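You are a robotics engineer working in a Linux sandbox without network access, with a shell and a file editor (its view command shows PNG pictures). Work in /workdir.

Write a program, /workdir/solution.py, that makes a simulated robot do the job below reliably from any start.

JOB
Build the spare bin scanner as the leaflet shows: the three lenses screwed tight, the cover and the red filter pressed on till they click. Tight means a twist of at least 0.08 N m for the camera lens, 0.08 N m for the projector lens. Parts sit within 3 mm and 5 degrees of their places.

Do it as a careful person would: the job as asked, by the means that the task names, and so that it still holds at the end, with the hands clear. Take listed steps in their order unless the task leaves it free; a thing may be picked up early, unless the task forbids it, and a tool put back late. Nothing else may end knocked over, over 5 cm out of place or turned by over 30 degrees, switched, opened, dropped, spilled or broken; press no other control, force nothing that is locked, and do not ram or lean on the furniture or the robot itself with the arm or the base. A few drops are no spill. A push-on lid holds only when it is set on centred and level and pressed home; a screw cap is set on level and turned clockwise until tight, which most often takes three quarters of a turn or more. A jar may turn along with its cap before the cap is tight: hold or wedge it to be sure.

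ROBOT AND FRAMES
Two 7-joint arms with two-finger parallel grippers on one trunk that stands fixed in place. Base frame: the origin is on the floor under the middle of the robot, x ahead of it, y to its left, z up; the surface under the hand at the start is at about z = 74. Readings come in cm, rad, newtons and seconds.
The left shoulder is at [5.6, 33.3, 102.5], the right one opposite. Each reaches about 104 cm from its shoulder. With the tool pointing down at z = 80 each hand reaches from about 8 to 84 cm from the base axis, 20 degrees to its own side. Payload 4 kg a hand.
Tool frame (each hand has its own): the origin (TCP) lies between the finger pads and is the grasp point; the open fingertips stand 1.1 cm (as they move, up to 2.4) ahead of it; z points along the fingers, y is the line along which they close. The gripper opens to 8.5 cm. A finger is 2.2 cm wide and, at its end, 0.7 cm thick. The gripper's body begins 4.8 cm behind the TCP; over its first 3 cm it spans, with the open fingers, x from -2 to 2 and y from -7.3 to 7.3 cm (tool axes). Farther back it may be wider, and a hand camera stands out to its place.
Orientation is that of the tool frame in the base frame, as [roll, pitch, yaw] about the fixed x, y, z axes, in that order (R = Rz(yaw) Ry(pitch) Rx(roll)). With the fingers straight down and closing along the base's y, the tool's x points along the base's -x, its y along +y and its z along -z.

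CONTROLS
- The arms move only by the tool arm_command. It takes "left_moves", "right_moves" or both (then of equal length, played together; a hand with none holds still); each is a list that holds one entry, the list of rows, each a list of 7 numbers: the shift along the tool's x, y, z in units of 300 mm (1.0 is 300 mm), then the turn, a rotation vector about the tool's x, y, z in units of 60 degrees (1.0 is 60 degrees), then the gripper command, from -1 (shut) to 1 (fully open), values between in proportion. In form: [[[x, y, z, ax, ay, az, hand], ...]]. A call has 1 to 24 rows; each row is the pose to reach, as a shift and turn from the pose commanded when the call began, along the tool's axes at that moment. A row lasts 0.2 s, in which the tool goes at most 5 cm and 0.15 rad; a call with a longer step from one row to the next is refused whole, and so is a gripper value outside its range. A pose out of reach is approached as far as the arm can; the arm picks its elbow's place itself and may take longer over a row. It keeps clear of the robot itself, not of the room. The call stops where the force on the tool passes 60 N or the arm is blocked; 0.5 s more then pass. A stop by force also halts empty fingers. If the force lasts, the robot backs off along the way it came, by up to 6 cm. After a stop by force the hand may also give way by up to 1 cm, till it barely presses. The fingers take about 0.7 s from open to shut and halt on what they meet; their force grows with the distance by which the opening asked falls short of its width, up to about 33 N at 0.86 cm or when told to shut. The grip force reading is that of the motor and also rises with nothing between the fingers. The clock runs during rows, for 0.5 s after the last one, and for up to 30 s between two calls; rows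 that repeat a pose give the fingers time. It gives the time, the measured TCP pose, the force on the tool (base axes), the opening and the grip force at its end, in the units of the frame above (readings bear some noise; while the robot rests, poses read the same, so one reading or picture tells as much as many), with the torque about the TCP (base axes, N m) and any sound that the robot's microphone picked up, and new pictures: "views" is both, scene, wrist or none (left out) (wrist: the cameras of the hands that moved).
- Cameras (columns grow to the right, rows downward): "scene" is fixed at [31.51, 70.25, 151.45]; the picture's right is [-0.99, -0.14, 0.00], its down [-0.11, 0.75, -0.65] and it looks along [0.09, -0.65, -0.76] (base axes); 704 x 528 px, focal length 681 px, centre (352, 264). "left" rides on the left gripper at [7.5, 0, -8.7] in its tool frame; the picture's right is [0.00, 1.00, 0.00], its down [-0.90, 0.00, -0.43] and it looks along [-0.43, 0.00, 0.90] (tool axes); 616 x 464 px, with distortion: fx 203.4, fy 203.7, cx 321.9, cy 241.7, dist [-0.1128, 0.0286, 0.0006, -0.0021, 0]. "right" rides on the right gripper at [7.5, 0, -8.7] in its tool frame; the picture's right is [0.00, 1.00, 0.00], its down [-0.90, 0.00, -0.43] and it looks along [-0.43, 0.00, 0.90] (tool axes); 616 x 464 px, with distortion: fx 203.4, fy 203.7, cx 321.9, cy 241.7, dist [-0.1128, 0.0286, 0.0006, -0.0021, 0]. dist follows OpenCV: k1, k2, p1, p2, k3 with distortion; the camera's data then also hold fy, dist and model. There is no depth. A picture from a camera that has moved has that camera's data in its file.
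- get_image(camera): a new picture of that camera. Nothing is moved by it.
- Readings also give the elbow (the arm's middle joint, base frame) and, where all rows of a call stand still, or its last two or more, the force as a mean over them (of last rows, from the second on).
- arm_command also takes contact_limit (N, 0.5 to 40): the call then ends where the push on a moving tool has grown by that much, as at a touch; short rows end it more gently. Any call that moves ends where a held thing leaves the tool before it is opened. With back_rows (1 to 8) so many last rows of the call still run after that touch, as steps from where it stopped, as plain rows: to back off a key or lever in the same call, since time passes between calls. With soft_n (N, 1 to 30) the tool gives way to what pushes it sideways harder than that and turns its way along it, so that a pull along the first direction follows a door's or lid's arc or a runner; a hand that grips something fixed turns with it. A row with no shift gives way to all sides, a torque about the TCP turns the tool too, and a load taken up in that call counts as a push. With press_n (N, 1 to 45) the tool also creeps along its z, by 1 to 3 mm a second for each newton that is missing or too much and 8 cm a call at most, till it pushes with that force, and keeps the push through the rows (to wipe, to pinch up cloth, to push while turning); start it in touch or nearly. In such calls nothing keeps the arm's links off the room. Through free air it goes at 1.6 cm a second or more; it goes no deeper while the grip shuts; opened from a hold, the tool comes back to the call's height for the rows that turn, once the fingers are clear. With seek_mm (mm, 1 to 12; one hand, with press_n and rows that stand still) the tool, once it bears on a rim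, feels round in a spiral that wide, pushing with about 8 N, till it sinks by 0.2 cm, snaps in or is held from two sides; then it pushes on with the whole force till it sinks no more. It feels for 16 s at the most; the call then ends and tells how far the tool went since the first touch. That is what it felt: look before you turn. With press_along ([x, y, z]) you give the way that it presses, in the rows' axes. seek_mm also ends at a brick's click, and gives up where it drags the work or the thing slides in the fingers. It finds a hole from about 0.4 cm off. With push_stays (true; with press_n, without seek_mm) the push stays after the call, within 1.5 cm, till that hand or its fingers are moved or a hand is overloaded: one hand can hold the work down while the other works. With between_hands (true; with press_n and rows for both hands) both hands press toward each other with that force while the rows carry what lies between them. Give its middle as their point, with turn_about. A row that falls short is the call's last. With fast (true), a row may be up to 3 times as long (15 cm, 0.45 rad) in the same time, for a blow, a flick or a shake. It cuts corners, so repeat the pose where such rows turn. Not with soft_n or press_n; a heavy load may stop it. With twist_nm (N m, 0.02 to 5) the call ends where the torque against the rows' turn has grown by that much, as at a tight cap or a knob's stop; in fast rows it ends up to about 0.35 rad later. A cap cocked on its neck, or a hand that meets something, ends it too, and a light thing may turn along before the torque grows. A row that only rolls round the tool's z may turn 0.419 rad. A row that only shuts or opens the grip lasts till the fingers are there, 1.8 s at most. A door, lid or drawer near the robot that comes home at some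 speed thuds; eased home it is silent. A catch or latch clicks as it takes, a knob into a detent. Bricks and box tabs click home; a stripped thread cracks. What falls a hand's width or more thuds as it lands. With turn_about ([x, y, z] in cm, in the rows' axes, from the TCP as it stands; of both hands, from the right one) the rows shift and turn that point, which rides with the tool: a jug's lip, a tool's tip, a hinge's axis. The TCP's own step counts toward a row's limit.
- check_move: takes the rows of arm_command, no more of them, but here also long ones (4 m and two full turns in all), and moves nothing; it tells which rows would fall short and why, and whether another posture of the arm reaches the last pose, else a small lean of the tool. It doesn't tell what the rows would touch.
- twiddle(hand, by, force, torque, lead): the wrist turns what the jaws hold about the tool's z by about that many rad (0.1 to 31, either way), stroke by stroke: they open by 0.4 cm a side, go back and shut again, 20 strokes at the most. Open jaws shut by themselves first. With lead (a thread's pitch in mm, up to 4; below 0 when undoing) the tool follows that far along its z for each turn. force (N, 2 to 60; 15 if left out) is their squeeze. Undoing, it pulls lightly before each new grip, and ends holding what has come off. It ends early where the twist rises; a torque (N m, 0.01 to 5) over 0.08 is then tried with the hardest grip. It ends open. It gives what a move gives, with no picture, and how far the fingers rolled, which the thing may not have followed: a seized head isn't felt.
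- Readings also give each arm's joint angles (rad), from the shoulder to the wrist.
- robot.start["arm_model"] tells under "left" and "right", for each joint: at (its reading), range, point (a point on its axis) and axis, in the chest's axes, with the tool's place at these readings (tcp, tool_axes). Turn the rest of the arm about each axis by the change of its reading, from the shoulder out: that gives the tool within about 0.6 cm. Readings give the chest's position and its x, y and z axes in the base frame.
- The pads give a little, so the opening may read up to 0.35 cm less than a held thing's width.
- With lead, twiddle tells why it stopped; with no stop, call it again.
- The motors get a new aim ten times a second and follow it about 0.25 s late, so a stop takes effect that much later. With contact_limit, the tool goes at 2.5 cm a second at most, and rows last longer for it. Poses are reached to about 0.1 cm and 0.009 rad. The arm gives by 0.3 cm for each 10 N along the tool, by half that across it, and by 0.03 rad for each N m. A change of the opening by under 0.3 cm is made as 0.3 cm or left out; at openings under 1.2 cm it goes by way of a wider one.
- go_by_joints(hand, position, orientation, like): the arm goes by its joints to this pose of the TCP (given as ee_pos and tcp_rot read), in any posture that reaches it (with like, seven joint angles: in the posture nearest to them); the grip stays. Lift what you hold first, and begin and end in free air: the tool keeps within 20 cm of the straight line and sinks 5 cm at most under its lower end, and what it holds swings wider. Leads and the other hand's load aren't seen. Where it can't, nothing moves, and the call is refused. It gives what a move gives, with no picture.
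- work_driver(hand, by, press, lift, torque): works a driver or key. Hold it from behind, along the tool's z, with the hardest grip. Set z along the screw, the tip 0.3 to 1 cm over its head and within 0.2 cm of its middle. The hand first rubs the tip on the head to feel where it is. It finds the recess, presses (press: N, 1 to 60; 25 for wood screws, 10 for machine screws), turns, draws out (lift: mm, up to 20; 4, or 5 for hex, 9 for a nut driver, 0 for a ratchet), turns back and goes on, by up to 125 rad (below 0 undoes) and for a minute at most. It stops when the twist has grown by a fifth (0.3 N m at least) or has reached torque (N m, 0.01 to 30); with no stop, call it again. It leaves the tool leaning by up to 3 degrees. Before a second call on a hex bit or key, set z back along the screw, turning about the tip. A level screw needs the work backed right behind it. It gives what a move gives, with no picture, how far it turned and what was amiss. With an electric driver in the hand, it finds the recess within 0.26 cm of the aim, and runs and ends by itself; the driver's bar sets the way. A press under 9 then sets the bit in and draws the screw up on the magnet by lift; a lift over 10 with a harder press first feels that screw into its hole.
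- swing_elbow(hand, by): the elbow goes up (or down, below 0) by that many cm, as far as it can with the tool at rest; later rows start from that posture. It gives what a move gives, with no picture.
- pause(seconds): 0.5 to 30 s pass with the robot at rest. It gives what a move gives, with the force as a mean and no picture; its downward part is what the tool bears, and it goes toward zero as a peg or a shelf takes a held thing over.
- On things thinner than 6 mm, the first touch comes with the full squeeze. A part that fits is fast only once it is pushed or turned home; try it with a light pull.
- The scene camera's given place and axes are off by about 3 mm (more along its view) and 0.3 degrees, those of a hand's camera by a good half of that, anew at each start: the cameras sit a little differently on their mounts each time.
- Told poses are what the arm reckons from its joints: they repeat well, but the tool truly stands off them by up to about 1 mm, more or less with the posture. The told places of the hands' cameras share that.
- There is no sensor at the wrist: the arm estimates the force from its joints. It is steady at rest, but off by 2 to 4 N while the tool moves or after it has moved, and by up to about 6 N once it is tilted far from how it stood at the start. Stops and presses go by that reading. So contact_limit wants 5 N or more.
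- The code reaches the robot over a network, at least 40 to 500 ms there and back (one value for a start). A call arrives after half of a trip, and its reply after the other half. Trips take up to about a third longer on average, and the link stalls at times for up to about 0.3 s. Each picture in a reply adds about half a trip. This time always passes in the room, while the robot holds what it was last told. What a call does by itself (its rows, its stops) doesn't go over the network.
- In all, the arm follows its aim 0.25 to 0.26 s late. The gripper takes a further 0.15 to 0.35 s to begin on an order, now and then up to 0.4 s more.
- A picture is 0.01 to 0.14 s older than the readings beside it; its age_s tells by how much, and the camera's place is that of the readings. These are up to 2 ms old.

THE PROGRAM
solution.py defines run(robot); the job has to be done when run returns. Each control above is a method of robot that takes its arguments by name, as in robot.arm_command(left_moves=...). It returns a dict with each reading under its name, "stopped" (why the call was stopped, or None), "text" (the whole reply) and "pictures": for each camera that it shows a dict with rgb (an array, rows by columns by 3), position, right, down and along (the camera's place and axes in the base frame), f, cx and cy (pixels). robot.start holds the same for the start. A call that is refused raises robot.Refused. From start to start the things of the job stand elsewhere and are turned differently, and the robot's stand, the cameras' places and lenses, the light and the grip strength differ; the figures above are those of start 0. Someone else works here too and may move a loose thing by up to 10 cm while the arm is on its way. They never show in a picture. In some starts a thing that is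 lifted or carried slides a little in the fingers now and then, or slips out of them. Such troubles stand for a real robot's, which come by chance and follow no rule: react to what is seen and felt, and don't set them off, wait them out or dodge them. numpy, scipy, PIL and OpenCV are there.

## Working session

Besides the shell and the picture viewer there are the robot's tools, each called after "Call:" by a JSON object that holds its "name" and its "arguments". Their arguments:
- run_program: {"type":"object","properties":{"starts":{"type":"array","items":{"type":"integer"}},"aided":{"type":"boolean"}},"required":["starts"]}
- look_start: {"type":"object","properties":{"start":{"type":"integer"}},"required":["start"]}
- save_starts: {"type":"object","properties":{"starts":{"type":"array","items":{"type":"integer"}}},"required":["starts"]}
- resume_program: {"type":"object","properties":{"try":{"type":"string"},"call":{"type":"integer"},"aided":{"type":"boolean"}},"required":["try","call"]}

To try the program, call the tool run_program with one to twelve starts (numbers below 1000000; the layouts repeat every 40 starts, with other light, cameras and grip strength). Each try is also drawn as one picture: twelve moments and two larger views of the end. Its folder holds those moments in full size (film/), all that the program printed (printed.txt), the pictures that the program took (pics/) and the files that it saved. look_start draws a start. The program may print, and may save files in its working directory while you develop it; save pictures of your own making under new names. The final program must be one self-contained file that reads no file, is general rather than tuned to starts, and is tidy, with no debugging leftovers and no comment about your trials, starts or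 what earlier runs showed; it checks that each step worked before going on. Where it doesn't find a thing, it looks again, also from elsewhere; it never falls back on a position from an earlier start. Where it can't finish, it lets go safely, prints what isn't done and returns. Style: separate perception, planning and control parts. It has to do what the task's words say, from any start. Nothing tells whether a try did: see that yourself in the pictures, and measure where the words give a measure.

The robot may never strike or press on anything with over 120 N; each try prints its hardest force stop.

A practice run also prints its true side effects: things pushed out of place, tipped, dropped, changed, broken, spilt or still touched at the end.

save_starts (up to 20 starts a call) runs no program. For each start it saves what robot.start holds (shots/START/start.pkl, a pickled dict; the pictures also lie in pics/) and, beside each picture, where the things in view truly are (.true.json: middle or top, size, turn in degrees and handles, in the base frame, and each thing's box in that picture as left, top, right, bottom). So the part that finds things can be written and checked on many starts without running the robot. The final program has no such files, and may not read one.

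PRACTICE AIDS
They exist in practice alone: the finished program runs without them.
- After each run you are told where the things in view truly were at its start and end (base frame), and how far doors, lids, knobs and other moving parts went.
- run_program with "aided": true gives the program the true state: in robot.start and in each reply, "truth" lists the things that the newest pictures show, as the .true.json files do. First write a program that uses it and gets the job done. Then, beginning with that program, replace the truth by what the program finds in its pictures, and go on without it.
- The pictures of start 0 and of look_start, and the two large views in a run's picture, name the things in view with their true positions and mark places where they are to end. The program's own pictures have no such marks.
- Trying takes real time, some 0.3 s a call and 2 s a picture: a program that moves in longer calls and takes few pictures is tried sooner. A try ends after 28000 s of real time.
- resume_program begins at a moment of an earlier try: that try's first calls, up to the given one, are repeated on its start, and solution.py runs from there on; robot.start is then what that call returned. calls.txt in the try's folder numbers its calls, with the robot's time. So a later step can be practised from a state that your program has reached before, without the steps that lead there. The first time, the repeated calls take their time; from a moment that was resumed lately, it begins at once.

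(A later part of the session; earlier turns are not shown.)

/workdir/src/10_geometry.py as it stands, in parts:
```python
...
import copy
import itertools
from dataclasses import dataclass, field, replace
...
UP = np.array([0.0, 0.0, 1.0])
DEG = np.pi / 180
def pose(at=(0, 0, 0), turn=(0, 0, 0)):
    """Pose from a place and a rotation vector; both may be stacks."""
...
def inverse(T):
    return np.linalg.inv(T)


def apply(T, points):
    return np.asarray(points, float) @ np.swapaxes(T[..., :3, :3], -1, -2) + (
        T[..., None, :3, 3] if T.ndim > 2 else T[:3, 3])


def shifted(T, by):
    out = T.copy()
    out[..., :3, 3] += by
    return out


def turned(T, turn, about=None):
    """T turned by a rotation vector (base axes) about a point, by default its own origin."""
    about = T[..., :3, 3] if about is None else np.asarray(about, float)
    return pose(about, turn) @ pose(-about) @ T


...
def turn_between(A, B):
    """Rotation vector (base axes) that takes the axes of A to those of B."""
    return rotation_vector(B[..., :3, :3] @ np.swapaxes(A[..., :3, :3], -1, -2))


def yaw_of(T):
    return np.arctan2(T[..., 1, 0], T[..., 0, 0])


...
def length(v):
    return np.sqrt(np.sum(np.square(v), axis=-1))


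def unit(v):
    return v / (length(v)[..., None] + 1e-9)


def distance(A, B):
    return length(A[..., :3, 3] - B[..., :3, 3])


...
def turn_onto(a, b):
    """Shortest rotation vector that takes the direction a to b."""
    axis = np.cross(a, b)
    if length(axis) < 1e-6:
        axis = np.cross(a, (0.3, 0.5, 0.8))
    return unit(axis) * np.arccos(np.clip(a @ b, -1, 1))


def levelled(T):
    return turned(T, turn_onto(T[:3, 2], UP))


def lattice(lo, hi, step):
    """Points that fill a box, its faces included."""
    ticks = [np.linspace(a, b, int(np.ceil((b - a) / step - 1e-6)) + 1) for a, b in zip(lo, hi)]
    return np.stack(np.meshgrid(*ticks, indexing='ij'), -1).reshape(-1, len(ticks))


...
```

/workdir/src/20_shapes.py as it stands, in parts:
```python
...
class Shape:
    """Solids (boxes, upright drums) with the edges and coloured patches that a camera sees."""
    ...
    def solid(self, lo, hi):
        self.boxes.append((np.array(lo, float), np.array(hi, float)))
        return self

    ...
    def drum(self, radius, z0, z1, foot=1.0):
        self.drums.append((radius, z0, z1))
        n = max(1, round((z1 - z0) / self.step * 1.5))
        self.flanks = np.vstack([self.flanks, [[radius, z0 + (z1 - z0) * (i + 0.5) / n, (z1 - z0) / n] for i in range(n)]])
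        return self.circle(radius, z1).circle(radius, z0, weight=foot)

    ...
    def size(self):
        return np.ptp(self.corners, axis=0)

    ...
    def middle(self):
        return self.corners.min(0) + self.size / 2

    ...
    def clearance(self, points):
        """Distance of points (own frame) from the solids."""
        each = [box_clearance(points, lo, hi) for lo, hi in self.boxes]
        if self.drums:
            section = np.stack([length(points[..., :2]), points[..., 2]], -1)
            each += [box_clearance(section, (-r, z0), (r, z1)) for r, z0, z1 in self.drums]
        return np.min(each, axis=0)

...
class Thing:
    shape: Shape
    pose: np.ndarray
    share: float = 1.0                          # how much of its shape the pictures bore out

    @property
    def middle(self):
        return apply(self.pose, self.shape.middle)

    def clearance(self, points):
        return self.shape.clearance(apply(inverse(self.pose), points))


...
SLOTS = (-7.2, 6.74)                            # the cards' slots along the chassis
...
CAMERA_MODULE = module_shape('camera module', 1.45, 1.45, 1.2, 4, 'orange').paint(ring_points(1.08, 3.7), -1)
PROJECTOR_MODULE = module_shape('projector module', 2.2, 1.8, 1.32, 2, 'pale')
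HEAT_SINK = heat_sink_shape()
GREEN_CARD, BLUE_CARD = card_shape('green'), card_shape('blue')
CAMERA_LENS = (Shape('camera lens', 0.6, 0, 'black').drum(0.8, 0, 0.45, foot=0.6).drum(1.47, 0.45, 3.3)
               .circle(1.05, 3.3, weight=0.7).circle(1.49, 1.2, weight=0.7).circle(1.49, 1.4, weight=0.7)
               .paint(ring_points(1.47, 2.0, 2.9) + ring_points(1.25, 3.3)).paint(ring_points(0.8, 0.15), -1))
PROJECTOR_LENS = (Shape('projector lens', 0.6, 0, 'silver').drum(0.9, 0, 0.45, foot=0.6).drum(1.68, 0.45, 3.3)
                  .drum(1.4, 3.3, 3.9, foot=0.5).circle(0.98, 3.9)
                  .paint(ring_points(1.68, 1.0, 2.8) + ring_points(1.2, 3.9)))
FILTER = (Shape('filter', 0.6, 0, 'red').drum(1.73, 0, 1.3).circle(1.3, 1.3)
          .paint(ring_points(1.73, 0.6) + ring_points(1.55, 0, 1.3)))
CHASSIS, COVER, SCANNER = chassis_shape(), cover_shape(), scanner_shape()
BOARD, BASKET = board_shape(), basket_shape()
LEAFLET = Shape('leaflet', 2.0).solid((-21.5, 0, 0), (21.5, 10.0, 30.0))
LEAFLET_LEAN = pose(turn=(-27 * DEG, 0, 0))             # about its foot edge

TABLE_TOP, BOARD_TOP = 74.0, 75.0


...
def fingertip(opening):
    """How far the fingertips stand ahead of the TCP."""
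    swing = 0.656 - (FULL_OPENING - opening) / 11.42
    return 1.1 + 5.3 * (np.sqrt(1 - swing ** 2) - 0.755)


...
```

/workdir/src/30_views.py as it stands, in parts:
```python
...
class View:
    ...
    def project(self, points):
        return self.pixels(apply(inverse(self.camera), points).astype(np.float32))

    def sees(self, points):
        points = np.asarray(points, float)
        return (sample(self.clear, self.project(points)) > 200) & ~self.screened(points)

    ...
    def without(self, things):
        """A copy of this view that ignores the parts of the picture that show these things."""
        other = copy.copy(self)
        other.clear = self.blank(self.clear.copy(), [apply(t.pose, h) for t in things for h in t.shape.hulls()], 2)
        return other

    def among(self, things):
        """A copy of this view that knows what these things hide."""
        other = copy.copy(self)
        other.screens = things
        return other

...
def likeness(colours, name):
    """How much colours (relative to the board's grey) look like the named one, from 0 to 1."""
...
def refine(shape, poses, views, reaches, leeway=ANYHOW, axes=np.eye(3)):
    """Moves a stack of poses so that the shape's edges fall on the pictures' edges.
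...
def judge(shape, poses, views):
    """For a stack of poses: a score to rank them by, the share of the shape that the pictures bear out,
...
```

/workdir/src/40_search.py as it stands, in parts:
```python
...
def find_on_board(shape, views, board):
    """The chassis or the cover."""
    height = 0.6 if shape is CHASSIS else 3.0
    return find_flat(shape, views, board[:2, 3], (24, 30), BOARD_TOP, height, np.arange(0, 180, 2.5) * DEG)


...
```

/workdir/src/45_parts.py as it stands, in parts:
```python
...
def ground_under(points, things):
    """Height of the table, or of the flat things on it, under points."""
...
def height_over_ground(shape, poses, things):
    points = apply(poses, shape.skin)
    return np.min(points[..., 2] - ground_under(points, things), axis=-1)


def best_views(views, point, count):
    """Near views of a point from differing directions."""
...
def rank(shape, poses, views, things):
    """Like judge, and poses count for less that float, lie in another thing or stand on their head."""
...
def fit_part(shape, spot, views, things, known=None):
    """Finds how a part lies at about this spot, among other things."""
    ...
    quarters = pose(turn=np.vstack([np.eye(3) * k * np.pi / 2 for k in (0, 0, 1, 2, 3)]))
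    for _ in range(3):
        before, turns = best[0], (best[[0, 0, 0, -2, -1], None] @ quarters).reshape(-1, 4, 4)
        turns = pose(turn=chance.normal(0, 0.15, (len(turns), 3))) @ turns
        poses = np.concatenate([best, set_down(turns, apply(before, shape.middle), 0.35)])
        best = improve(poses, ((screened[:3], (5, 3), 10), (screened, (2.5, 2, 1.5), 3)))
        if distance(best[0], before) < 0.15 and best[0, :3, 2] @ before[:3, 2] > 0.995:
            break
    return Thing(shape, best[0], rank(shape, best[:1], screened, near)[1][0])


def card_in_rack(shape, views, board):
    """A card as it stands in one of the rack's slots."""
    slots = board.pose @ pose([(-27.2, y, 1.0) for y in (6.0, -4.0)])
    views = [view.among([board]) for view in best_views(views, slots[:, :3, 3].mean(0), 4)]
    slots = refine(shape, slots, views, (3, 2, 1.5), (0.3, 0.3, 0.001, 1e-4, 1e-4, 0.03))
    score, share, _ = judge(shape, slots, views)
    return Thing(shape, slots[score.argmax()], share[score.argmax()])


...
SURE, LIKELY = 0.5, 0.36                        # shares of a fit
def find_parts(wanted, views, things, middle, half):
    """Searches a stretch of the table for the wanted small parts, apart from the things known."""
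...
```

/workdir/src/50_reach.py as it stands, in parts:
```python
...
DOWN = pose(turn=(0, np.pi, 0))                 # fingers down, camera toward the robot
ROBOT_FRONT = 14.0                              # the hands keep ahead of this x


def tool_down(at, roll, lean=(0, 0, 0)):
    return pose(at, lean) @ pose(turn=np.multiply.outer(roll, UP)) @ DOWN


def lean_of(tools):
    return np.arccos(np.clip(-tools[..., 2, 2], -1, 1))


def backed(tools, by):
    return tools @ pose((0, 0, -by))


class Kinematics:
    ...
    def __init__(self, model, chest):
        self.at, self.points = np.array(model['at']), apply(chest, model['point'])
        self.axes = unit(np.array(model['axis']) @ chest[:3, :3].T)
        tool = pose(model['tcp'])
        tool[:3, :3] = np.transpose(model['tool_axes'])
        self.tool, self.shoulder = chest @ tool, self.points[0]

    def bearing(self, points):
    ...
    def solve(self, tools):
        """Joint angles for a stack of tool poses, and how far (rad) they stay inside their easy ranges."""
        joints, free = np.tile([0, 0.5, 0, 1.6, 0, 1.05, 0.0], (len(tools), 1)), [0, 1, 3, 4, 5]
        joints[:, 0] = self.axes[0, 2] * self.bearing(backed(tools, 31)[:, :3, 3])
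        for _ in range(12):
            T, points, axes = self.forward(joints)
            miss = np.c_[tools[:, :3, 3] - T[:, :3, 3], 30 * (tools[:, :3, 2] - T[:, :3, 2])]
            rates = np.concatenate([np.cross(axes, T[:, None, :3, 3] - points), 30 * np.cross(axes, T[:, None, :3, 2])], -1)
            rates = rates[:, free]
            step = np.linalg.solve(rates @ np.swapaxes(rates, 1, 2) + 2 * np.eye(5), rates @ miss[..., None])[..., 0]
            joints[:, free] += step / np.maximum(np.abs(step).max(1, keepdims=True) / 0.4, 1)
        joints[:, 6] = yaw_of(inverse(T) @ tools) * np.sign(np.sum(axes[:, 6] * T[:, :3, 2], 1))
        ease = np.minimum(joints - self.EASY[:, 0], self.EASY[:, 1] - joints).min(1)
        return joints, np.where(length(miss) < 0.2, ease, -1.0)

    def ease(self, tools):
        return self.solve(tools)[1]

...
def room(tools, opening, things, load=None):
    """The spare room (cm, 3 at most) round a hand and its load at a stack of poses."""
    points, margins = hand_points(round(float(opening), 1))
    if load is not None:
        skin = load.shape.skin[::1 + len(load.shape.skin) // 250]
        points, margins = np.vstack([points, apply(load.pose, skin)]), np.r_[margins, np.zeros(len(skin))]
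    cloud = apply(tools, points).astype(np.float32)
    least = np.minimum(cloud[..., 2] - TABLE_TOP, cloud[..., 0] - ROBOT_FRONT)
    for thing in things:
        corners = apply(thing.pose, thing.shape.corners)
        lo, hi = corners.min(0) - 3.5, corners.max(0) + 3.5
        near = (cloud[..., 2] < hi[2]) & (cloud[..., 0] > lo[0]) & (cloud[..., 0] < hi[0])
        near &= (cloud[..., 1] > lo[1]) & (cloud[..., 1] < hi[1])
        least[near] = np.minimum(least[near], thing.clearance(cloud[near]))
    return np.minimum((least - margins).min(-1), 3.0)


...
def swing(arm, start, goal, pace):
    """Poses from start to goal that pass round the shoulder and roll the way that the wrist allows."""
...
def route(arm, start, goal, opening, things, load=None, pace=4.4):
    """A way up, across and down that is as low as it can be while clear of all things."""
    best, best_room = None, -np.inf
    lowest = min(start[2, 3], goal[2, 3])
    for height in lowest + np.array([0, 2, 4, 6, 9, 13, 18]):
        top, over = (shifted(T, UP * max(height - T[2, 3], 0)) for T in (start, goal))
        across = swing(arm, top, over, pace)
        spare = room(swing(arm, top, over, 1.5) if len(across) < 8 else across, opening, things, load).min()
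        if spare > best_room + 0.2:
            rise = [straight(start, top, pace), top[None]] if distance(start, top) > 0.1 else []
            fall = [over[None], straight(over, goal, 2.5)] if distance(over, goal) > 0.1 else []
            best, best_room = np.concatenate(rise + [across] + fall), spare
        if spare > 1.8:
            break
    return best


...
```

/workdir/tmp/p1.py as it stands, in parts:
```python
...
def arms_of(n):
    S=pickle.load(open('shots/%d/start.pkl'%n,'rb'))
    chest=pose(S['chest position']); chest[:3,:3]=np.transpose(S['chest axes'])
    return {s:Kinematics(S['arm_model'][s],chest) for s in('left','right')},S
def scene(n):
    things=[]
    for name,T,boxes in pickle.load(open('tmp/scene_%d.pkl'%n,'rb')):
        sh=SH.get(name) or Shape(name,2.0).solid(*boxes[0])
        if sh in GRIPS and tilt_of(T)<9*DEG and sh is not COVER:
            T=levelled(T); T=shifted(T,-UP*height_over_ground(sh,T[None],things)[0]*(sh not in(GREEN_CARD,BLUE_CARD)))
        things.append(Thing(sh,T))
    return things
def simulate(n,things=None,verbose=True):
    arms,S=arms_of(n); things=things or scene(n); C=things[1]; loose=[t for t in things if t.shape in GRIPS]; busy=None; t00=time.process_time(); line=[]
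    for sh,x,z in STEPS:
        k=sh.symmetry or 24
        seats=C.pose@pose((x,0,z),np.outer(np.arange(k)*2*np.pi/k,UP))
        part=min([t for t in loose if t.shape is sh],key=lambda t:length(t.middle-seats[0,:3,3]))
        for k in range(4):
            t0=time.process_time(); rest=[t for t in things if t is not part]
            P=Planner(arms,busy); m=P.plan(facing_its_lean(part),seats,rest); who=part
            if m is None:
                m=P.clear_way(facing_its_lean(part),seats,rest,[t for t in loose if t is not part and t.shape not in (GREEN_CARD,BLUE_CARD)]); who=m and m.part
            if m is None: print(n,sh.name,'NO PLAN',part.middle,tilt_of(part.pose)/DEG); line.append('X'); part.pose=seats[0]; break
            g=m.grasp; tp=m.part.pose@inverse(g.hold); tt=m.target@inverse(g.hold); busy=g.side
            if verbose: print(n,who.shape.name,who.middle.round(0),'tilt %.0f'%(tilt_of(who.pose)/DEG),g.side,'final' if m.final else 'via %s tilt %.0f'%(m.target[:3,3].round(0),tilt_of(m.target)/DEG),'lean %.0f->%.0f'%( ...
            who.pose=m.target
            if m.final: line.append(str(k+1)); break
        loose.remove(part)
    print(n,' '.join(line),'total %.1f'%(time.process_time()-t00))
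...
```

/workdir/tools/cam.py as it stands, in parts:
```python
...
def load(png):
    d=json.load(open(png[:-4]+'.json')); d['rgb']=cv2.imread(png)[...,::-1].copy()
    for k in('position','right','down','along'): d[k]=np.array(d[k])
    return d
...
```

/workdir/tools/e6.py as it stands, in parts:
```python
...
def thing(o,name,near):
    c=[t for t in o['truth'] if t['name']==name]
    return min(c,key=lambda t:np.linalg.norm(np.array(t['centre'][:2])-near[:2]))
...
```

```bash
cd /workdir
python3 - <<'EOF'
import re
p='/workdir/src/20_shapes.py'; s=open(p).read()
s=s.replace('''    share: float = 1.0                          # how much of its shape the pictures bore out
''','''    share: float = 1.0                          # how much of its shape the pictures bore out
    views: tuple = ()                           # the pictures that showed it, unless it rests flat
''')
s=s.replace('''LEAFLET_LEAN = pose(turn=(-27 * DEG, 0, 0))             # about its foot edge
''','''LEAFLET_LEAN = pose(turn=(-27 * DEG, 0, 0))             # about its foot edge
SHOULDER = Shape('shoulder', 2.0, 0).drum(9.0, -34.0, 8.0)
CARDS, LENSES = (GREEN_CARD, BLUE_CARD), (CAMERA_LENS, PROJECTOR_LENS)
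''')
open(p,'w').write(s)

p='/workdir/src/40_search.py'; s=open(p).read()
s=s.replace('''    """The chassis or the cover."""
    height = 0.6 if shape is CHASSIS else 3.0
''','''    """The cover, or the chassis with or without it."""
    height = 3.0 if shape is COVER else 0.6
''')
open(p,'w').write(s)

p='/workdir/src/45_parts.py'; s=open(p).read()
s=s.replace('''    return Thing(shape, best[0], rank(shape, best[:1], screened, near)[1][0])
''','''    return Thing(shape, best[0], rank(shape, best[:1], screened, near)[1][0], tuple(screened))


def set_flat(shape, T, things):
    """The nearest pose in which a part rests flat on the ground; None if there is none close by."""
    upward = T[2, :3]
    faces = np.eye(3) if shape.symmetry else np.array([UP, unit(upward * (1, 1, 0))])
    face = faces[np.abs(faces @ upward).argmax()]
    if abs(face @ upward) < np.cos(11 * DEG):
        return None
    flat = turned(T, turn_onto(T[:3, :3] @ face * np.sign(face @ upward), UP), apply(T, shape.middle))
    flat = shifted(flat, -UP * height_over_ground(shape, flat, things))
    gap = apply(flat, shape.corners)[:, 2].min() - ground_under(apply(flat, shape.middle), things)
    return flat if gap < 0.1 else None


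def come_to_rest(part, things):
    """The part resting flat on the ground if the pictures bear that out, else as it was fitted."""
    flat = set_flat(part.shape, part.pose, things)
    if flat is not None:
        flat = refine(part.shape, flat[None], part.views, (3, 2, 1.5), STANDING)
        share = judge(part.shape, np.array([flat[0], part.pose]), part.views)[1]
        if share[0] > 0.8 * share[1]:
            return Thing(part.shape, flat[0], part.share)
    return part
''')
open(p,'w').write(s)

p='/workdir/src/50_reach.py'; s=open(p).read()
s=s.replace('''ROBOT_FRONT = 14.0                              # the hands keep ahead of this x
''','''CLUTTER = Thing(Shape('clutter', 2.0).solid((0, -90, TABLE_TOP), (110, 90, 79.0)), pose())      # room for any loose part
''')
s=s.replace('''        ease = np.minimum(joints - self.EASY[:, 0], self.EASY[:, 1] - joints).min(1)
        return joints, np.where(length(miss) < 0.2, ease, -1.0)
''','''        ease = np.minimum(joints - self.EASY[:, 0], self.EASY[:, 1] - joints).min(1)
        outward = np.minimum(tools[:, 1, 3] * self.sign, points[:, 5, 1] * self.sign)
        ease = np.minimum(ease, (outward + 30) / 60)            # the other arm waits on the far side
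        return joints, np.where(length(miss) < 0.2, ease, -1.0)
''')
s=s.replace('''        self.tool, self.shoulder = chest @ tool, self.points[0]
''','''        self.tool, self.shoulder = chest @ tool, self.points[1]
        self.sign = np.sign(self.shoulder[1])
''')
s=s.replace('''    least = np.minimum(cloud[..., 2] - TABLE_TOP, cloud[..., 0] - ROBOT_FRONT)
''','''    least = cloud[..., 2] - TABLE_TOP
''')
s=s.replace('''        spare = room(swing(arm, top, over, 1.5) if len(across) < 8 else across, opening, things, load).min()
''','''        spare = room(swing(arm, top, over, 1.5) if len(across) < 8 else across, opening, things + [CLUTTER], load).min()
''')
open(p,'w').write(s)
EOF
cat > src/48_world.py <<'EOF'
# ======================================================================
# Perception: what is known of the table
# ======================================================================

def closer_fit(shape, T, views, leeway, scatter):
    """A known pose made exact by new views: the pose and its share."""
    starts = shifted(np.tile(T, (9, 1, 1)), scatter * lattice((-1, -1, 0), (1, 1, 0), 1))
    poses = refine(shape, starts, views, (5, 4, 3, 2, 1.5), leeway)
    score, share, _ = judge(shape, poses, views)
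    return poses[score.argmax()], share[score.argmax()]


def in_hand(load, view):
    """How a held part sits in the fingers: as it was taken, unless the picture shows that it has slid."""
    axes = view.tool[:3, :3]
    play = 0.1 if load.shape in CARDS else 0.03
    taken = refine(load.shape, (view.tool @ load.pose)[None], [view], (3, 2, 1.5), (0.1, play, 0.06, 0.005, 0.015, 0.005), axes)
    slides = lattice((-1, 0, -1), (1, 2, 1), 1)
    slid = pose(slides[:, :2] @ [(0.4, 0, 0), (0, 0, 0.5)], np.outer(slides[:, 2], (0, 12 * DEG, 0))) @ load.pose
    slid = refine(load.shape, view.tool @ slid, [view], (5, 4, 3, 2, 1.5), (0.5, play, 0.5, 0.01, 0.3, 0.01), axes)
    poses = np.concatenate([taken, slid])
    share = judge(load.shape, poses, [view])[1]
    best = 0 if share[0] > share.max() - 0.06 else share.argmax()
    return Thing(load.shape, inverse(view.tool) @ poses[best], share[best])


class World:
    """The things on the table, and the parts that are still to be fitted."""

    def __init__(self, needed, fixed):
        self.needed, self.fixed = list(needed), list(fixed)
        self.board = self.scanner = None
        self.slots = dict(zip(CARDS, SLOTS))
        self.loose, self.fitted = [], []        # the fitted parts' poses are in the scanner's frame

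    def seated(self):
        return [Thing(part.shape, self.scanner.pose @ part.pose) for part in self.fitted]

    def things(self, but=None):
        known = [self.board, self.scanner] + self.fixed + self.seated() + self.loose
        return [thing for thing in known if thing is not None and thing is not but]

    def around(self, thing):
        return [other for other in self.things(thing) if other.clearance(thing.middle) < 8 + thing.shape.size.max() / 2]

    def missing(self):
        return list((Counter(self.needed) - Counter(part.shape for part in self.loose)).elements())

    def note_fitted(self, shape, seat):
        self.needed.remove(shape)
        if shape is COVER:
            self.scanner.shape, self.fitted = SCANNER, []
        else:
            self.fitted.append(Thing(shape, seat))

    def find_board(self, views):
        T, share = find_board(views)
        if share > 0.3:
            self.board = Thing(BOARD, T, share)
        return share > 0.3

    def find_surroundings(self, views):
        basket, leaflet, shirt = (find(views, self.board.pose) for find in (find_basket, find_leaflet, find_cloth))
        found = [Thing(BASKET, basket), Thing(LEAFLET, leaflet), Thing(shirt, pose())]
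        self.fixed += [thing for thing in found if thing.shape is not None and thing.pose is not None]

    def find_scanner(self, views):
        shape = self.scanner.shape if self.scanner else CHASSIS
        T, share = find_on_board(shape, views, self.board.pose)
        if share > LIKELY:
            self.scanner = Thing(shape, T, share)
        return share > LIKELY

    def read_marks(self, views):
        """Which slot has the green mark beside it, and which the blue."""
        marks = apply(self.scanner.pose, [(x, -3.4, 0.62) for x in SLOTS])
        votes = 0
        for view in views:
            colours = view.colours(view.project(marks))
            votes += (likeness(colours, 'green') - likeness(colours, 'blue')) * view.among([self.scanner]).sees(marks) @ (1, -1)
        self.slots = dict(zip(CARDS, SLOTS if votes >= 0 else SLOTS[::-1]))

    def check_scanner(self, view, load=None):
        """Makes the scanner's pose exact for this hand; false if the view doesn't show it there."""
        screens = self.around(self.scanner) + ([Thing(load.shape, view.tool @ load.pose)] if load else [])
        T, share = closer_fit(self.scanner.shape, self.scanner.pose, [view.among(screens)], (1, 1, 0.1, 0.002, 0.002, 0.1), 0.2)
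        if share > LIKELY:
            self.scanner.pose, self.scanner.share = levelled(T), share
        return share > LIKELY

    def check_part(self, part, views):
        """Makes a part's pose exact; false if the new views don't show it there."""
        views = [view.among(self.around(part)) for view in views]
        leeway = (0.5, 0.5, 0.3, 0.15, 0.15, 0.15) if part.views else (1, 1, 0.06, 1e-4, 1e-4, 0.5)
        T, _ = closer_fit(part.shape, part.pose, views + list(part.views[:3]), leeway, 0.15 if part.views else 0.35)
        share = judge(part.shape, T[None], views)[1][0]
        if share > LIKELY:
            part.pose, part.share = T, share
        return share > LIKELY

    def search(self, views, middle, half):
        """Forgets the loose parts that these views show to be gone, and seeks the missing ones in a stretch of the table."""
        for part in list(self.loose):
            showing = best_views([view.among(self.around(part)) for view in views], part.middle, 3)
            if len(showing) > 1 and np.all(np.abs(part.middle[:2] - middle[:2]) < half) and not self.check_part(part, showing):
                self.loose.remove(part)
        if COVER in self.missing():
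            T, share = find_on_board(COVER, [view.without([self.scanner]) for view in views], self.board.pose)
            self.loose += [Thing(COVER, T, share)] if share > 0.42 else []
        for shape in set(CARDS) & set(self.missing()):
            card = card_in_rack(shape, views, self.board)
            self.loose += [card] if card and card.share > SURE else []
        wanted = [shape for shape in self.missing() if shape is not COVER]
        if wanted:
            things = self.things()
            self.loose += [come_to_rest(part, things) for part in find_parts(wanted, views, things, middle, half)]

    def study(self, part, views):
        """Fits a part anew from close views; false if they don't show it."""
        self.loose.remove(part)
        found = fit_part(part.shape, part.middle, views + list(part.views[:2]), self.things(), part.pose)
        if found and judge(found.shape, found.pose[None], [view.among(self.around(found)) for view in views])[1][0] > LIKELY:
            self.loose.append(come_to_rest(found, self.things()))
            return self.loose[-1]
        return None


EOF
sed -i 's/^import itertools$/import itertools\nfrom collections import Counter/' src/10_geometry.py
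python3 - <<'EOF'
p='/workdir/src/45_parts.py'; s=open(p).read()
s=s.replace('''    slots = refine(shape, slots, views, (3, 2, 1.5), (0.3''','''    if not views:
        return None
    slots = refine(shape, slots, views, (3, 2, 1.5), (0.3''')
open(p,'w').write(s)
EOF
cat > src/55_grasps.py <<'EOF'
# ======================================================================
# Planning: grasps and moves
# ======================================================================

# Widths along the part's x and y (None: not gripped that way), height of the grip's middle,
# and how far the fingertips may reach past it; the first reach is the deepest one that lets the part be fitted.
GRIPS = {
    CAMERA_MODULE: ((2.9, 2.9), 1.5, (0.0, 0.6)),
    PROJECTOR_MODULE: ((4.4, 3.6), 1.5, (0.0, 0.6)),
    HEAT_SINK: ((2.4, 4.0), 1.4, (-0.1, 0.5)),
    GREEN_CARD: ((0.4, None), 1.5, (0.0, -0.4)),
    BLUE_CARD: ((0.4, None), 1.5, (0.0, -0.4)),
    CAMERA_LENS: ((3.0, 3.0), 1.85, (0.5, 0.0)),
    PROJECTOR_LENS: ((3.4, 3.4), 1.9, (0.5, 0.0)),
    FILTER: ((3.5, 3.5), 0.65, (0.35, 0.1, -0.1)),
    COVER: ((None, 5.6), 1.5, (0.2,)),
}
HOVER = 5.5                                     # the hand stops this far from a grasp to look
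SLACK = 0.9                                     # the fingers open this much wider than a part to leave it
STROKE = 2.6                                    # how far the wrist rolls in a stroke on a lens
STEEPEST = 47 * DEG                             # lean of a hand that sets a part down


@dataclass
class Grasp:
    """A way to hold a part, and (once tried out at a place) with which hand and how well."""
    hold: np.ndarray                            # the part's pose in the tool frame
    width: float
    fitting: bool                               # along the part's axis, as fitting it needs
    merit: float = 0.0
    side: str = None
    opening: float = 0.0

    def tool(self, poses):
        return poses @ inverse(self.hold)


@dataclass
class Move:
    part: Thing
    grasp: Grasp
    target: np.ndarray                          # the part's pose at the end
    final: bool                                 # to its seat, not to a stop on the way


@lru_cache(maxsize=None)
def grasps_of(shape):
    widths, height, reaches = GRIPS[shape]
    steps, out = np.arange(-12, 12) * 15 * DEG, []
    spins = steps[::6] if shape.symmetry else steps[::2]
    offsets = (0, -2.5, 2.5) if shape is COVER else (0, -0.6, 0.6) if shape.symmetry else (0,)
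    for spin, pitch, reach, offset in itertools.product(spins, [0] if shape is COVER else steps, reaches, offsets):
        width = widths[int(abs(np.cos(spin)) > 0.5)]
        if width and not (offset and pitch):
            tool = pose(UP * height, UP * spin) @ pose(turn=(0, pitch, 0)) @ DOWN @ pose((offset, 0, reach - fingertip(width)))
            fitting = pitch == 0 and reach <= reaches[0]
            merit = 0.6 * reach - 0.3 * (offset != 0) - (0.2 if shape is HEAT_SINK and width < 3 else 0)
            out.append(Grasp(inverse(tool), width, fitting, merit))
    if shape is not COVER and widths[0] > 1:    # by its two ends
        for spin, flip, reach in itertools.product(steps, (1, -1), (0.0, 0.6)):
            tool = pose(shape.middle, UP * spin) @ pose(turn=(flip * np.pi / 2, 0, 0))
            tool = tool @ pose((0, 0, reach - fingertip(shape.size[2])))
            out.append(Grasp(inverse(tool), shape.size[2], False, 0.6 * reach - 0.5))
    return out


def resting_turn(shape, grasp, upright):
    """The turn in which a held part comes to rest, upright or else on its side, under the least lean of the hand."""
    back = -grasp.hold[2, :3] * (1, 1, 0) + (1e-3, 0, 0)
    if shape.symmetry:
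        back = back * (np.abs(back) == np.abs(back).max())
    return pose() if upright else pose(turn=turn_onto(unit(back), UP))


def standing_on(shape, turns, spots):
    """Poses with these turns whose middles are over the spots and whose lowest points are on them."""
    corners = apply(turns, shape.corners)
    foot = np.c_[apply(turns, [shape.middle])[:, 0, :2], corners[..., 2].min(1)]
    return shifted(turns, spots - foot)


class Planner:
    """Chooses how to get a part to its seat: straight there, or by way of standing it up somewhere."""

    def __init__(self, arms):
        self.arms = arms                        # kinematics by side
        self.busy = None                        # the side that is at work
        self.failed = []                        # sides and tool poses that came to nothing

    def plan(self, part, seats, things):
        """The next move for a part; seats are the poses that it may end in, the better ones first."""
        part.pose = facing_its_lean(part)
        return self.direct(part, seats, things) or self.stand_up(part, seats, things) or self.lay_out(part, things)

    def doubt(self, side, tools):
        near = [(distance(tools, tool) < 2) & (length(turn_between(tools, tool)) < 0.3)
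                for which, tool in self.failed if which == side]
        return 0.8 * np.sum(near, axis=0)

    def picks(self, part, things, wanted):
        """Those of the wanted grasps with which a hand can take a part where it is, the best first."""
        grasps = list(filter(wanted, grasps_of(part.shape)))
        tools = part.pose @ inverse(np.array([grasp.hold for grasp in grasps]))
        keep = lean_of(tools) < 62 * DEG
        grasps, tools, out = list(itertools.compress(grasps, keep)), tools[keep], []
        if not grasps:
            return out
        ease = {side: np.minimum(arm.ease(tools), arm.ease(backed(tools, HOVER))) for side, arm in self.arms.items()}
        handy = {side: 2 * np.minimum(ease[side], 0.3) + 0.1 * (side == self.busy) - self.doubt(side, tools)
                 + 0.02 * min(part.middle[1] * arm.sign, 0) for side, arm in self.arms.items()}
        widths = np.array([grasp.width for grasp in grasps])
        for width in np.unique(widths):
            rows = np.flatnonzero((widths == width) & (np.max(list(ease.values()), axis=0) > 0))
            shut = np.minimum(room(tools[rows], width, things), room(shifted(tools[rows], 3 * UP), width, things))
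            rows, shut = rows[shut > 0], shut[shut > 0]
            for slack in (2.0, 1.3, 0.8):
                opening = max(width + slack, 1.3)
                spare = np.min([room(backed(tools[rows], by), opening, things) for by in (0, 2, HOVER)] + [shut], axis=0)
                done = spare > (0 if slack < 1 else np.minimum(0.25, shut - 0.01))
                for i, free in zip(rows[done], spare[done]):
                    merit = grasps[i].merit + 1.5 * min(free, 0.3 if part.shape is FILTER else 0.6) + 0.3 * slack
                    out += [replace(grasps[i], side=side, opening=opening, merit=merit - 0.4 * lean_of(tools[i]) + handy[side][i])
                            for side in ease if ease[side][i] > 0]
                rows, shut = rows[~done], shut[~done]
        return sorted(out, key=lambda grasp: -grasp.merit)

    def drops(self, grasp, targets, things, rolls=(0,)):
        """How well a hand with this grasp can leave its part at each of a stack of poses; -inf where it can't."""
        arm, tools = self.arms[grasp.side], grasp.tool(targets)
        ease = np.min([arm.ease(shifted(tools, HOVER * UP))] + [arm.ease(tools @ pose(turn=UP * roll)) for roll in rolls], 0)
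        ease[arm.solve(tools)[0][:, 6] - max(rolls) < arm.EASY[6, 0]] = -1
        merit, tools = np.full(len(tools), -np.inf), tools[ease > 0]
        opening = max(grasp.width + SLACK, 1.3)
        spare = np.min([room(tools, grasp.width, things), room(backed(tools, 2.5), opening, things)]
                       + [room(tools @ pose(turn=UP * roll), opening, things) for roll in rolls], 0)
        good = 2 * np.minimum(ease[ease > 0], 0.4) + np.minimum(spare, 0.6) - self.doubt(grasp.side, tools)
        merit[ease > 0] = np.where(spare > 0, good, -np.inf)
        return merit

    def roll_needed(self, part, grasp, targets):
        wrist = self.arms[grasp.side].solve(grasp.tool(np.concatenate([part.pose[None], targets])))[0][:, 6]
        return np.abs(wrist[1:] - wrist[0])

    def to_seat(self, part, grasps, seats, things):
        """The best move to a seat with one of these grasps."""
        best, best_merit = None, -np.inf
        rolls = np.linspace(0, STROKE, 5) if part.shape in LENSES else (0,)
        for grasp in grasps:
            total = grasp.merit + self.drops(grasp, seats, things, rolls) - 0.08 * self.roll_needed(part, grasp, seats)
            if part.shape in CARDS:
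                total[1:] -= 3                  # a card keeps its face toward the same end
            if total.max() > best_merit:
                best, best_merit = Move(part, grasp, seats[total.argmax()], True), total.max()
        return best

    def direct(self, part, seats, things):
        picks = self.picks(part, things, lambda grasp: grasp.fitting)
        tries = 8 if part.shape.symmetry else 2
        return self.to_seat(part, [grasp for side in self.arms for grasp in [g for g in picks if g.side == side][:tries]],
                            seats, things)

    def stand_up(self, part, seats, things):
        """A move that leaves the part upright on a free spot from which it can go to its seat."""
        picks = self.picks(part, things, lambda grasp: lean_of(inverse(grasp.hold)) < STEEPEST)
        return self.stop_over(part, picks, things, True, lambda there: self.direct(there, seats, things))

    def lay_out(self, part, things):
        """A move that leaves the part on its side on a free spot where it can be stood up."""
        def open_to_stand_up(there):
            there.pose = facing_its_lean(there)
            return self.picks(there, things, lambda grasp: lean_of(inverse(grasp.hold)) < STEEPEST
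                              and abs(grasp.tool(there.pose)[2, 1]) < 0.3)

        if part.shape is COVER:
            return None
        return self.stop_over(part, self.picks(part, things, lambda grasp: True), things, False, open_to_stand_up)

    def stop_over(self, part, picks, things, upright, leads_on=lambda there: True):
        """A move with one of these grasps to a free spot."""
        spots, options = free_spots(things, part.middle, part.shape), []
        spins = pose(turn=np.outer(np.arange(12) * np.pi / 6, UP))
        if part.shape is COVER:
            spins = pose(turn=np.outer(yaw_of(part.pose) + np.arange(2) * np.pi, UP))
        for grasp in varied(picks, 8) if len(spots) and part.shape not in CARDS else []:
            turns = spins @ resting_turn(part.shape, grasp, upright)
            lean = lean_of(grasp.tool(turns[0]))
            if lean < STEEPEST + 10 * DEG:
                targets = standing_on(part.shape, np.tile(turns, (len(spots), 1, 1)), np.repeat(spots[:, :3], len(turns), 0))
                total = grasp.merit + self.drops(grasp, shifted(targets, 0.25 * UP), things) - 0.5 * lean
                total += np.repeat(spots[:, 3], len(turns)) - 0.08 * self.roll_needed(part, grasp, targets)
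                options += [(total[i], grasp, targets[i]) for i in np.flatnonzero(np.isfinite(total))]
        tried = []
        for _, grasp, target in sorted(options, key=lambda option: -option[0]):
            there = Thing(part.shape, target)
            if len(tried) < 24 and not any(alike(there, other) for other in tried):
                tried.append(there)
                if leads_on(there):
                    return Move(part, grasp, target, False)
        return None

    def set_aside(self, part, picks, things):
        return self.stop_over(part, picks, things, True) or self.stop_over(part, picks, things, False)

    def clear_way(self, part, seats, things, movable):
        """A move that takes away a loose neighbour which keeps the hands from a part or from its seat."""
        def nearness(other):
            return min(other.clearance(part.middle), other.clearance(seats[0, :3, 3]))

        for other in sorted(movable, key=nearness)[:3]:
            rest = [thing for thing in things if thing is not other]
            if nearness(other) < 10 and self.plan(part, seats, rest):
                other.pose = facing_its_lean(other)
                move = self.set_aside(other, self.picks(other, rest + [part], lambda grasp: True), rest + [part])
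                if move:
                    return move
        return None


def alike(one, other):
    return length(one.middle - other.middle) < 1 and one.pose[:3, 2] @ other.pose[:3, 2] > 0.95


def varied(picks, count):
    """The best grasps, with no more than two from the same hand and direction."""
    chosen = []
    for grasp in picks:
        if sum(other.side == grasp.side and length(turn_between(other.hold, grasp.hold)) < 0.2 for other in chosen) < 2:
            chosen.append(grasp)
        if len(chosen) == 2 * count:
            break
    return chosen


def facing_its_lean(part):
    """A part's pose; that of a round one is spun about its axis so that its y is level."""
    if part.shape.symmetry or abs(part.pose[2, 2]) > np.cos(DEG):
        return part.pose
    return part.pose @ pose(turn=UP * np.arctan2(part.pose[2, 1], part.pose[2, 0]))


def free_spots(things, near, shape, count=6):
    """Level places with room round them for a part: rows of x, y, z and merit."""
    board = next(thing for thing in things if thing.shape is BOARD)
    points = apply(board.pose, lattice((-46, -12, 0), (46, 14, 0), 2.0))
    heights = ground_under(points[:, None] + lattice((-3, -3, 0), (3, 3, 0), 1.5), things)
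    points[:, 2] = heights[:, 0]
    points = points[(np.ptp(heights, axis=1) < 0.01) & (points[:, 2] < BOARD_TOP + 0.01)]
    along = lattice((-12, 0, 0), (12, 0, 0), 3.0) @ board.pose[:3, :3].T if shape is COVER else np.zeros((1, 3))
    spare = np.min([thing.clearance(points[:, None] + along + UP * 0.5).min(1) for thing in things if thing is not board], 0)
    merit = np.where(spare > 3.5, 0.2 * np.minimum(spare, 7.5) - 0.01 * length(points - near), -np.inf)
    merit -= 0.04 * np.maximum(38 - points[:, 0], 0) + 0.02 * np.maximum(np.abs(points[:, 1]) - 18, 0)
    chosen = []
    while len(chosen) < count and merit.max() > -np.inf:
        chosen.append(np.r_[points[merit.argmax()], merit.max()])
        merit[length(points - chosen[-1][:3]) < 9] = -np.inf
    return np.reshape(chosen, (-1, 4))


EOF
python3 - <<'EOF'
p='/workdir/tmp/p1.py'; s=open(p).read()
s=s.replace("P=Planner(arms,busy); m=P.plan(facing_its_lean(part),seats,rest)","P=Planner(arms); P.busy=busy; m=P.plan(part,seats,rest)").replace("P.clear_way(facing_its_lean(part),","P.clear_way(part,")
s=s.replace("C=things[1];","things=things+[Thing(SHOULDER,pose(a.shoulder)) for a in arms.values()]; C=things[1];").replace("k=sh.symmetry or 24","k=sh.symmetry or 12")
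s=s.replace("if verbose:","if verbose and (not m.final or k or lean_of(tp)>0.1 or verbose>1):")
open(p,'w').write(s)
EOF
timeout 550 python3 tmp/p1.py 0 12 23 26 > tmp/o1.txt & timeout 550 python3 tmp/p1.py 1 10 11 14 28 > tmp/o2.txt; wait; cat tmp/o1.txt tmp/o2.txt
```

```text
0 camera module [51. 36. 76.] tilt 86 left via [57. 19. 76.] tilt 90 lean 19->15 w 2.9/4.9 q7 [1.1 1.4] merit 1.50 2.8s
0 camera module [58. 21. 76.] tilt 90 left via [58. 21. 75.] tilt 0 lean 45->45 w 2.9/4.9 q7 [2.4 0.7] merit 1.44 1.2s
0 camera module [58. 21. 77.] tilt 0 left final lean 0->0 w 2.9/4.9 q7 [1.3 0.8] merit 2.20 0.7s
0 projector module [39. 36. 76.] tilt 16 left final lean 16->0 w 3.6/5.6 q7 [-0.7 -2.1] merit 2.08 0.7s
0 filter [ 29. -23.  75.] tilt 29 right via [ 38. -13.  75.] tilt 0 lean 15->30 w 3.5/5.5 q7 [-0.8 -0.5] merit 1.16 4.2s
0 filter [ 38. -13.  76.] tilt 0 right final lean 0->0 w 3.5/5.5 q7 [-0.  -0.2] merit 1.71 0.6s
0 1 1 1 3 1 1 1 1 1 1 2 total 16.7
12 projector module [43. 31. 77.] tilt 56 left via [35. 20. 77.] tilt 90 lean 4->30 w 4.4/6.4 q7 [-1.5 -0.2] merit 2.28 3.4s
12 projector module [37. 20. 77.] tilt 90 left via [53. 22. 75.] tilt 0 lean 45->45 w 4.4/5.7 q7 [-0.1 -2.5] merit 1.50 1.4s
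12 projector module [53. 22. 77.] tilt 0 left final lean 0->0 w 4.4/6.4 q7 [-1.8 -0.7] merit 2.20 0.9s
12 camera lens [ 61. -28.  76.] tilt 91 right via [ 53. -30.  76.] tilt 90 lean 14->15 w 3.0/5.0 q7 [0.8 2. ] merit 2.32 3.5s
12 camera lens [ 53. -28.  76.] tilt 90 right via [ 53. -28.  75.] tilt 0 lean 45->45 w 3.0/5.0 q7 [ 0.6 -2.5] merit 1.52 2.2s
12 camera lens [ 53. -28.  77.] tilt 0 right final lean 0->0 w 3.0/5.0 q7 [1.5 1.6] merit 2.50 0.5s
12 1 1 1 1 3 1 1 1 3 1 1 total 20.5
23 camera module [63. 41. 76.] tilt 88 left via [49.  5. 76.] tilt 90 lean 17->15 w 2.9/4.9 q7 [1.4 1.6] merit 1.96 2.1s
23 camera module [51.  6. 76.] tilt 90 left via [51.  6. 75.] tilt 0 lean 45->45 w 2.9/4.9 q7 [ 2.5 -0.5] merit 1.31 1.8s
23 camera module [51.  6. 77.] tilt 0 left final lean 0->0 w 2.9/4.9 q7 [1.  1.3] merit 2.20 1.4s
23 camera module [54. 41. 76.] tilt 87 left via [50.  4. 76.] tilt 90 lean 3->0 w 2.9/4.9 q7 [-1.5 -1.6] merit 2.24 2.6s
23 camera module [51.  6. 76.] tilt 90 left via [51.  6. 75.] tilt 0 lean 45->45 w 2.9/4.9 q7 [ 2.4 -0.5] merit 1.45 1.9s
23 camera module [51.  6. 77.] tilt 0 left final lean 0->0 w 2.9/4.9 q7 [-0.5 -0.6] merit 2.20 1.4s
23 heat sink [33. 25. 76.] tilt 18 right final lean 18->0 w 4.0/6.0 q7 [-0.5  1.1] merit 0.97 0.8s
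23 camera lens NO PLAN [ 34.439 -11.037  76.65 ] 8.537736462515939e-07
23 projector lens NO PLAN [46.697 -4.011 76.95 ] 0.0
23 1 1 3 3 1 1 1 X 1 X 1 total 40.2
26 camera module [57. 24. 77.] tilt 0 left via [57. 17. 75.] tilt 0 lean 15->15 w 2.9/4.9 q7 [0.5 0.6] merit 1.89 2.4s
26 camera module [57. 17. 77.] tilt 0 left final lean 0->0 w 2.9/4.9 q7 [0.8 0.7] merit 2.20 0.7s
26 projector module [ 28. -12.  77.] tilt 18 left final lean 18->0 w 3.6/5.6 q7 [-0.4  0.9] merit 1.79 0.6s
26 heat sink [28. -2. 76.] tilt 23 left final lean 23->0 w 4.0/6.0 q7 [1.6 0.8] merit 1.92 1.1s
26 projector lens [ 30. -35.  77.] tilt 0 right via [ 38. -19.  75.] tilt 0 lean 30->30 w 3.4/5.4 q7 [-0.1 -0.4] merit 2.29 2.9s
26 projector lens [ 38. -19.  77.] tilt 0 right final lean 0->0 w 3.4/5.4 q7 [2.2 2. ] merit 2.34 0.6s
26 filter [ 29. -23.  75.] tilt 28 left via [38. -7. 75.] tilt 0 lean 13->15 w 3.5/5.5 q7 [-1.5 -1.4] merit 0.66 2.7s
26 filter [38. -7. 76.] tilt 0 right final lean 0->0 w 3.5/5.5 q7 [-0.7 -0.6] merit 1.71 0.4s
26 1 1 1 2 1 1 1 1 1 2 2 total 16.9
1 camera module [55. 25. 77.] tilt 18 right via [61. 15. 75.] tilt 0 lean 22->30 w 2.9/4.9 q7 [-0.3 -1.4] merit 1.26 2.2s
1 camera module [61. 15. 77.] tilt 0 left final lean 0->0 w 2.9/4.9 q7 [-1.9 -2.1] merit 2.10 0.9s
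1 projector module [65. 25. 77.] tilt 19 left via [63. 19. 75.] tilt 0 lean 11->30 w 3.6/5.6 q7 [-2.1 -1.9] merit 2.23 3.1s
1 projector module [63. 19. 77.] tilt 0 left final lean 0->0 w 4.4/6.4 q7 [ 0.8 -0.7] merit 2.20 0.9s
1 camera lens [ 31. -22.  75.] tilt 91 right via [ 40. -17.  76.] tilt 90 lean 14->15 w 3.0/5.0 q7 [-0.2 -0.3] merit 2.25 3.5s
1 camera lens [ 39. -17.  76.] tilt 90 left via [39.  3. 75.] tilt 0 lean 45->45 w 3.0/5.0 q7 [-2.4 -0.5] merit 1.19 1.8s
1 camera lens [39.  3. 77.] tilt 0 right final lean 0->0 w 3.0/5.0 q7 [0.7 0.8] merit 2.34 1.0s
1 1 1 2 1 2 1 1 1 3 1 1 total 21.2
10 camera lens [ 58. -24.  76.] tilt 33 right via [ 52. -26.  75.] tilt 0 lean 16->30 w 3.0/5.0 q7 [-2.3 -0.8] merit 2.23 3.6s
10 camera lens [ 52. -26.  77.] tilt 0 right final lean 0->0 w 3.0/5.0 q7 [-1.7  0.8] merit 2.50 0.6s
10 camera lens [ 25. -22.  77.] tilt 0 right via [ 38. -26.  75.] tilt 0 lean 30->30 w 3.0/5.0 q7 [-0.1 -0.1] merit 2.29 4.7s
10 camera lens [ 38. -26.  77.] tilt 0 right final lean 0->0 w 3.0/5.0 q7 [0.8 0.6] merit 2.25 1.0s
10 1 1 1 1 1 1 1 2 2 1 1 total 19.3
11 heat sink [58. 36. 75.] tilt 82 left via [42. 24. 76.] tilt 90 lean 23->15 w 4.0/6.0 q7 [1.1 0.8] merit 1.66 2.1s
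11 heat sink [42. 25. 76.] tilt 90 left via [56. 25. 75.] tilt 0 lean 45->45 w 4.0/6.0 q7 [-0.3 -2.5] merit 1.52 1.2s
11 heat sink [56. 25. 76.] tilt 0 left final lean 0->0 w 4.0/6.0 q7 [1.4 0.9] merit 2.14 0.9s
11 1 1 1 1 1 3 1 1 1 1 1 total 13.4
14 camera module [41. 34. 77.] tilt 0 left via [50. 25. 75.] tilt 0 lean 0->0 w 2.9/4.9 q7 [-1.4 -1.2] merit 2.37 4.3s
14 blue card [42. 30. 76.] tilt 0 left final lean 0->0 w 0.4/2.4 q7 [-0.1 -0.7] merit 1.88 0.7s
14 projector module [28. 30. 77.] tilt 23 left via [38. 39. 74.] tilt 0 lean 22->45 w 4.4/6.4 q7 [-0.  -0.3] merit 1.89 1.7s
14 projector module [38. 39. 76.] tilt 0 left final lean 0->0 w 3.6/5.6 q7 [0.2 1. ] merit 1.87 0.9s
14 projector lens [ 66. -23.  76.] tilt 90 right via [ 57. -21.  77.] tilt 90 lean 0->0 w 3.4/5.4 q7 [-0.2 -1.2] merit 2.50 3.2s
14 projector lens [ 58. -23.  77.] tilt 90 right via [ 58. -23.  75.] tilt 0 lean 45->45 w 3.4/5.4 q7 [2.5 0.7] merit 1.52 0.9s
14 projector lens [ 58. -23.  77.] tilt 0 right final lean 0->0 w 3.4/5.4 q7 [1.9 1.9] merit 2.50 0.3s
14 filter [ 28. -24.  75.] tilt 31 left via [38. -3. 75.] tilt 0 lean 19->15 w 3.5/5.5 q7 [-2.2 -1.3] merit 0.56 2.6s
14 filter [38. -3. 76.] tilt 0 left final lean 0->0 w 3.5/5.5 q7 [-1.4 -1.6] merit 1.75 0.5s
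14 1 2 1 1 2 1 1 1 1 3 2 total 20.7
28 camera module [52. 36. 76.] tilt 43 left via [52. 17. 76.] tilt 90 lean 32->15 w 2.9/3.7 q7 [0.5 2.2] merit 1.09 0.8s
28 camera module [53. 19. 76.] tilt 90 left via [53. 19. 75.] tilt 0 lean 45->45 w 2.9/4.9 q7 [2.5 0.6] merit 1.28 1.4s
28 camera module [53. 19. 77.] tilt 0 left final lean 0->0 w 2.9/4.9 q7 [-0.3  0.4] merit 2.20 1.1s
28 camera module [42. 36. 76.] tilt 23 left final lean 23->0 w 2.9/4.9 q7 [-2.2 -0.9] merit 1.82 0.4s
28 heat sink [59. 32. 76.] tilt 17 left final lean 17->0 w 4.0/6.0 q7 [1.6 0.6] merit 2.02 0.7s
28 camera lens [ 29. -25.  77.] tilt 0 right via [ 39. -13.  75.] tilt 0 lean 30->30 w 3.0/5.0 q7 [-0.2 -0.3] merit 2.29 3.7s
28 camera lens [ 39. -13.  77.] tilt 0 right final lean 0->0 w 3.0/5.0 q7 [2.1 2.1] merit 2.48 0.7s
28 filter [24. -8. 75.] tilt 32 left final lean 32->0 w 3.5/5.5 q7 [0.7 0.5] merit 1.33 0.4s
28 1 1 3 1 1 1 1 1 2 1 1 total 13.7
```

```bash
cd /workdir; cat > tmp/p2.py <<'EOF'
exec(open('tmp/p1.py').read().split("if __name__")[0])
arms,S=arms_of(23); things=scene(23); C=things[1]
for t in things[:6]: print(t.shape.name,t.pose[:3,3],yaw_of(t.pose)/DEG,t.shape.boxes[0])
seat=C.pose@pose((-11,0,4.25))
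tools=tool_down(seat[:3,3]+UP*3.5,np.arange(12)*np.pi/6)
for s,a in arms.items(): print(s,a.solve(tools)[0][:,6],a.ease(tools))
for t in things[:6]: print(t.shape.name,room(tools,3.9,[t]))
arms,S=arms_of(10)
tools=tool_down((25,-22,78.6),np.arange(12)*np.pi/6)
for s,a in arms.items(): print(s,a.solve(tools)[0][0],a.ease(tools),room(tools,5,[Thing(SHOULDER,pose(a.shoulder))]))
EOF
python3 tmp/p2.py
```

```text
kit board [50.678  8.003 74.   ] -89.9846850557833 (array([-31. , -16.5,   0. ]), array([31. , 16.5,  1. ]))
chassis [61.849  9.867 74.999] -84.32196148134314 (array([-15.,  -4.,   0.]), array([15. ,  4. ,  0.6]))
cover [40.269  7.915 75.   ] -89.82787413465988 (array([-13.8,  -2.8,   0. ]), array([13.8,  2.8,  3. ]))
basket [69.768 56.279 74.   ] -90.1369377998215 (array([-12.5, -16. ,   0. ]), array([12.5, 16. ,  7. ]))
leaflet [74.278  6.409 74.   ] -100.9846850557833 (array([-21.5,   0. ,   0. ]), array([21.5, 10. , 30. ]))
shirt [0. 0. 0.] 0.0 (array([ 51.491, -55.994,  74.   ]), array([ 85.891, -27.194,  78.   ]))
left [ 2.925  2.402  1.878  1.354  0.831  0.307 -0.216 -0.74  -1.264 -1.787 -2.311 -2.834] [-0.375  0.148  0.672  0.763  0.763  0.763  0.763  0.763  0.763  0.763  0.239 -0.284]
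right [ 2.367  2.89  -2.869 -2.346 -1.822 -1.299 -0.775 -0.251  0.272  0.796  1.32   1.843] [-1. -1. -1. -1. -1. -1. -1. -1. -1. -1. -1. -1.]
kit board [3. 3. 3. 3. 3. 3. 3. 3. 3. 3. 3. 3.]
chassis [3. 3. 3. 3. 3. 3. 3. 3. 3. 3. 3. 3.]
cover [3. 3. 3. 3. 3. 3. 3. 3. 3. 3. 3. 3.]
basket [3. 3. 3. 3. 3. 3. 3. 3. 3. 3. 3. 3.]
leaflet [3. 3. 3. 3. 3. 3. 3. 3. 3. 3. 3. 3.]
shirt [3. 3. 3. 3. 3. 3. 3. 3. 3. 3. 3. 3.]
left [ 1.236  0.905  0.     1.311 -0.     0.925  1.906] [ 0.133  0.133  0.133  0.133  0.133  0.133  0.133  0.133  0.133 -0.257 -0.403  0.121] [2.436 2.436 2.436 2.436 2.436 2.436 2.436 2.436 2.436 2.436 2.436 2.436]
right [ 0.518  0.432  0.     2.572 -0.     0.138  2.623] [-0.152 -0.587 -0.152 -0.152 -0.152 -0.152 -0.152 -0.152 -0.152 -0.152 -0.152 -0.152] [1.784 2.069 1.771 2.436 2.436 2.436 2.436 2.436 2.436 2.436 2.436 2.436]
```

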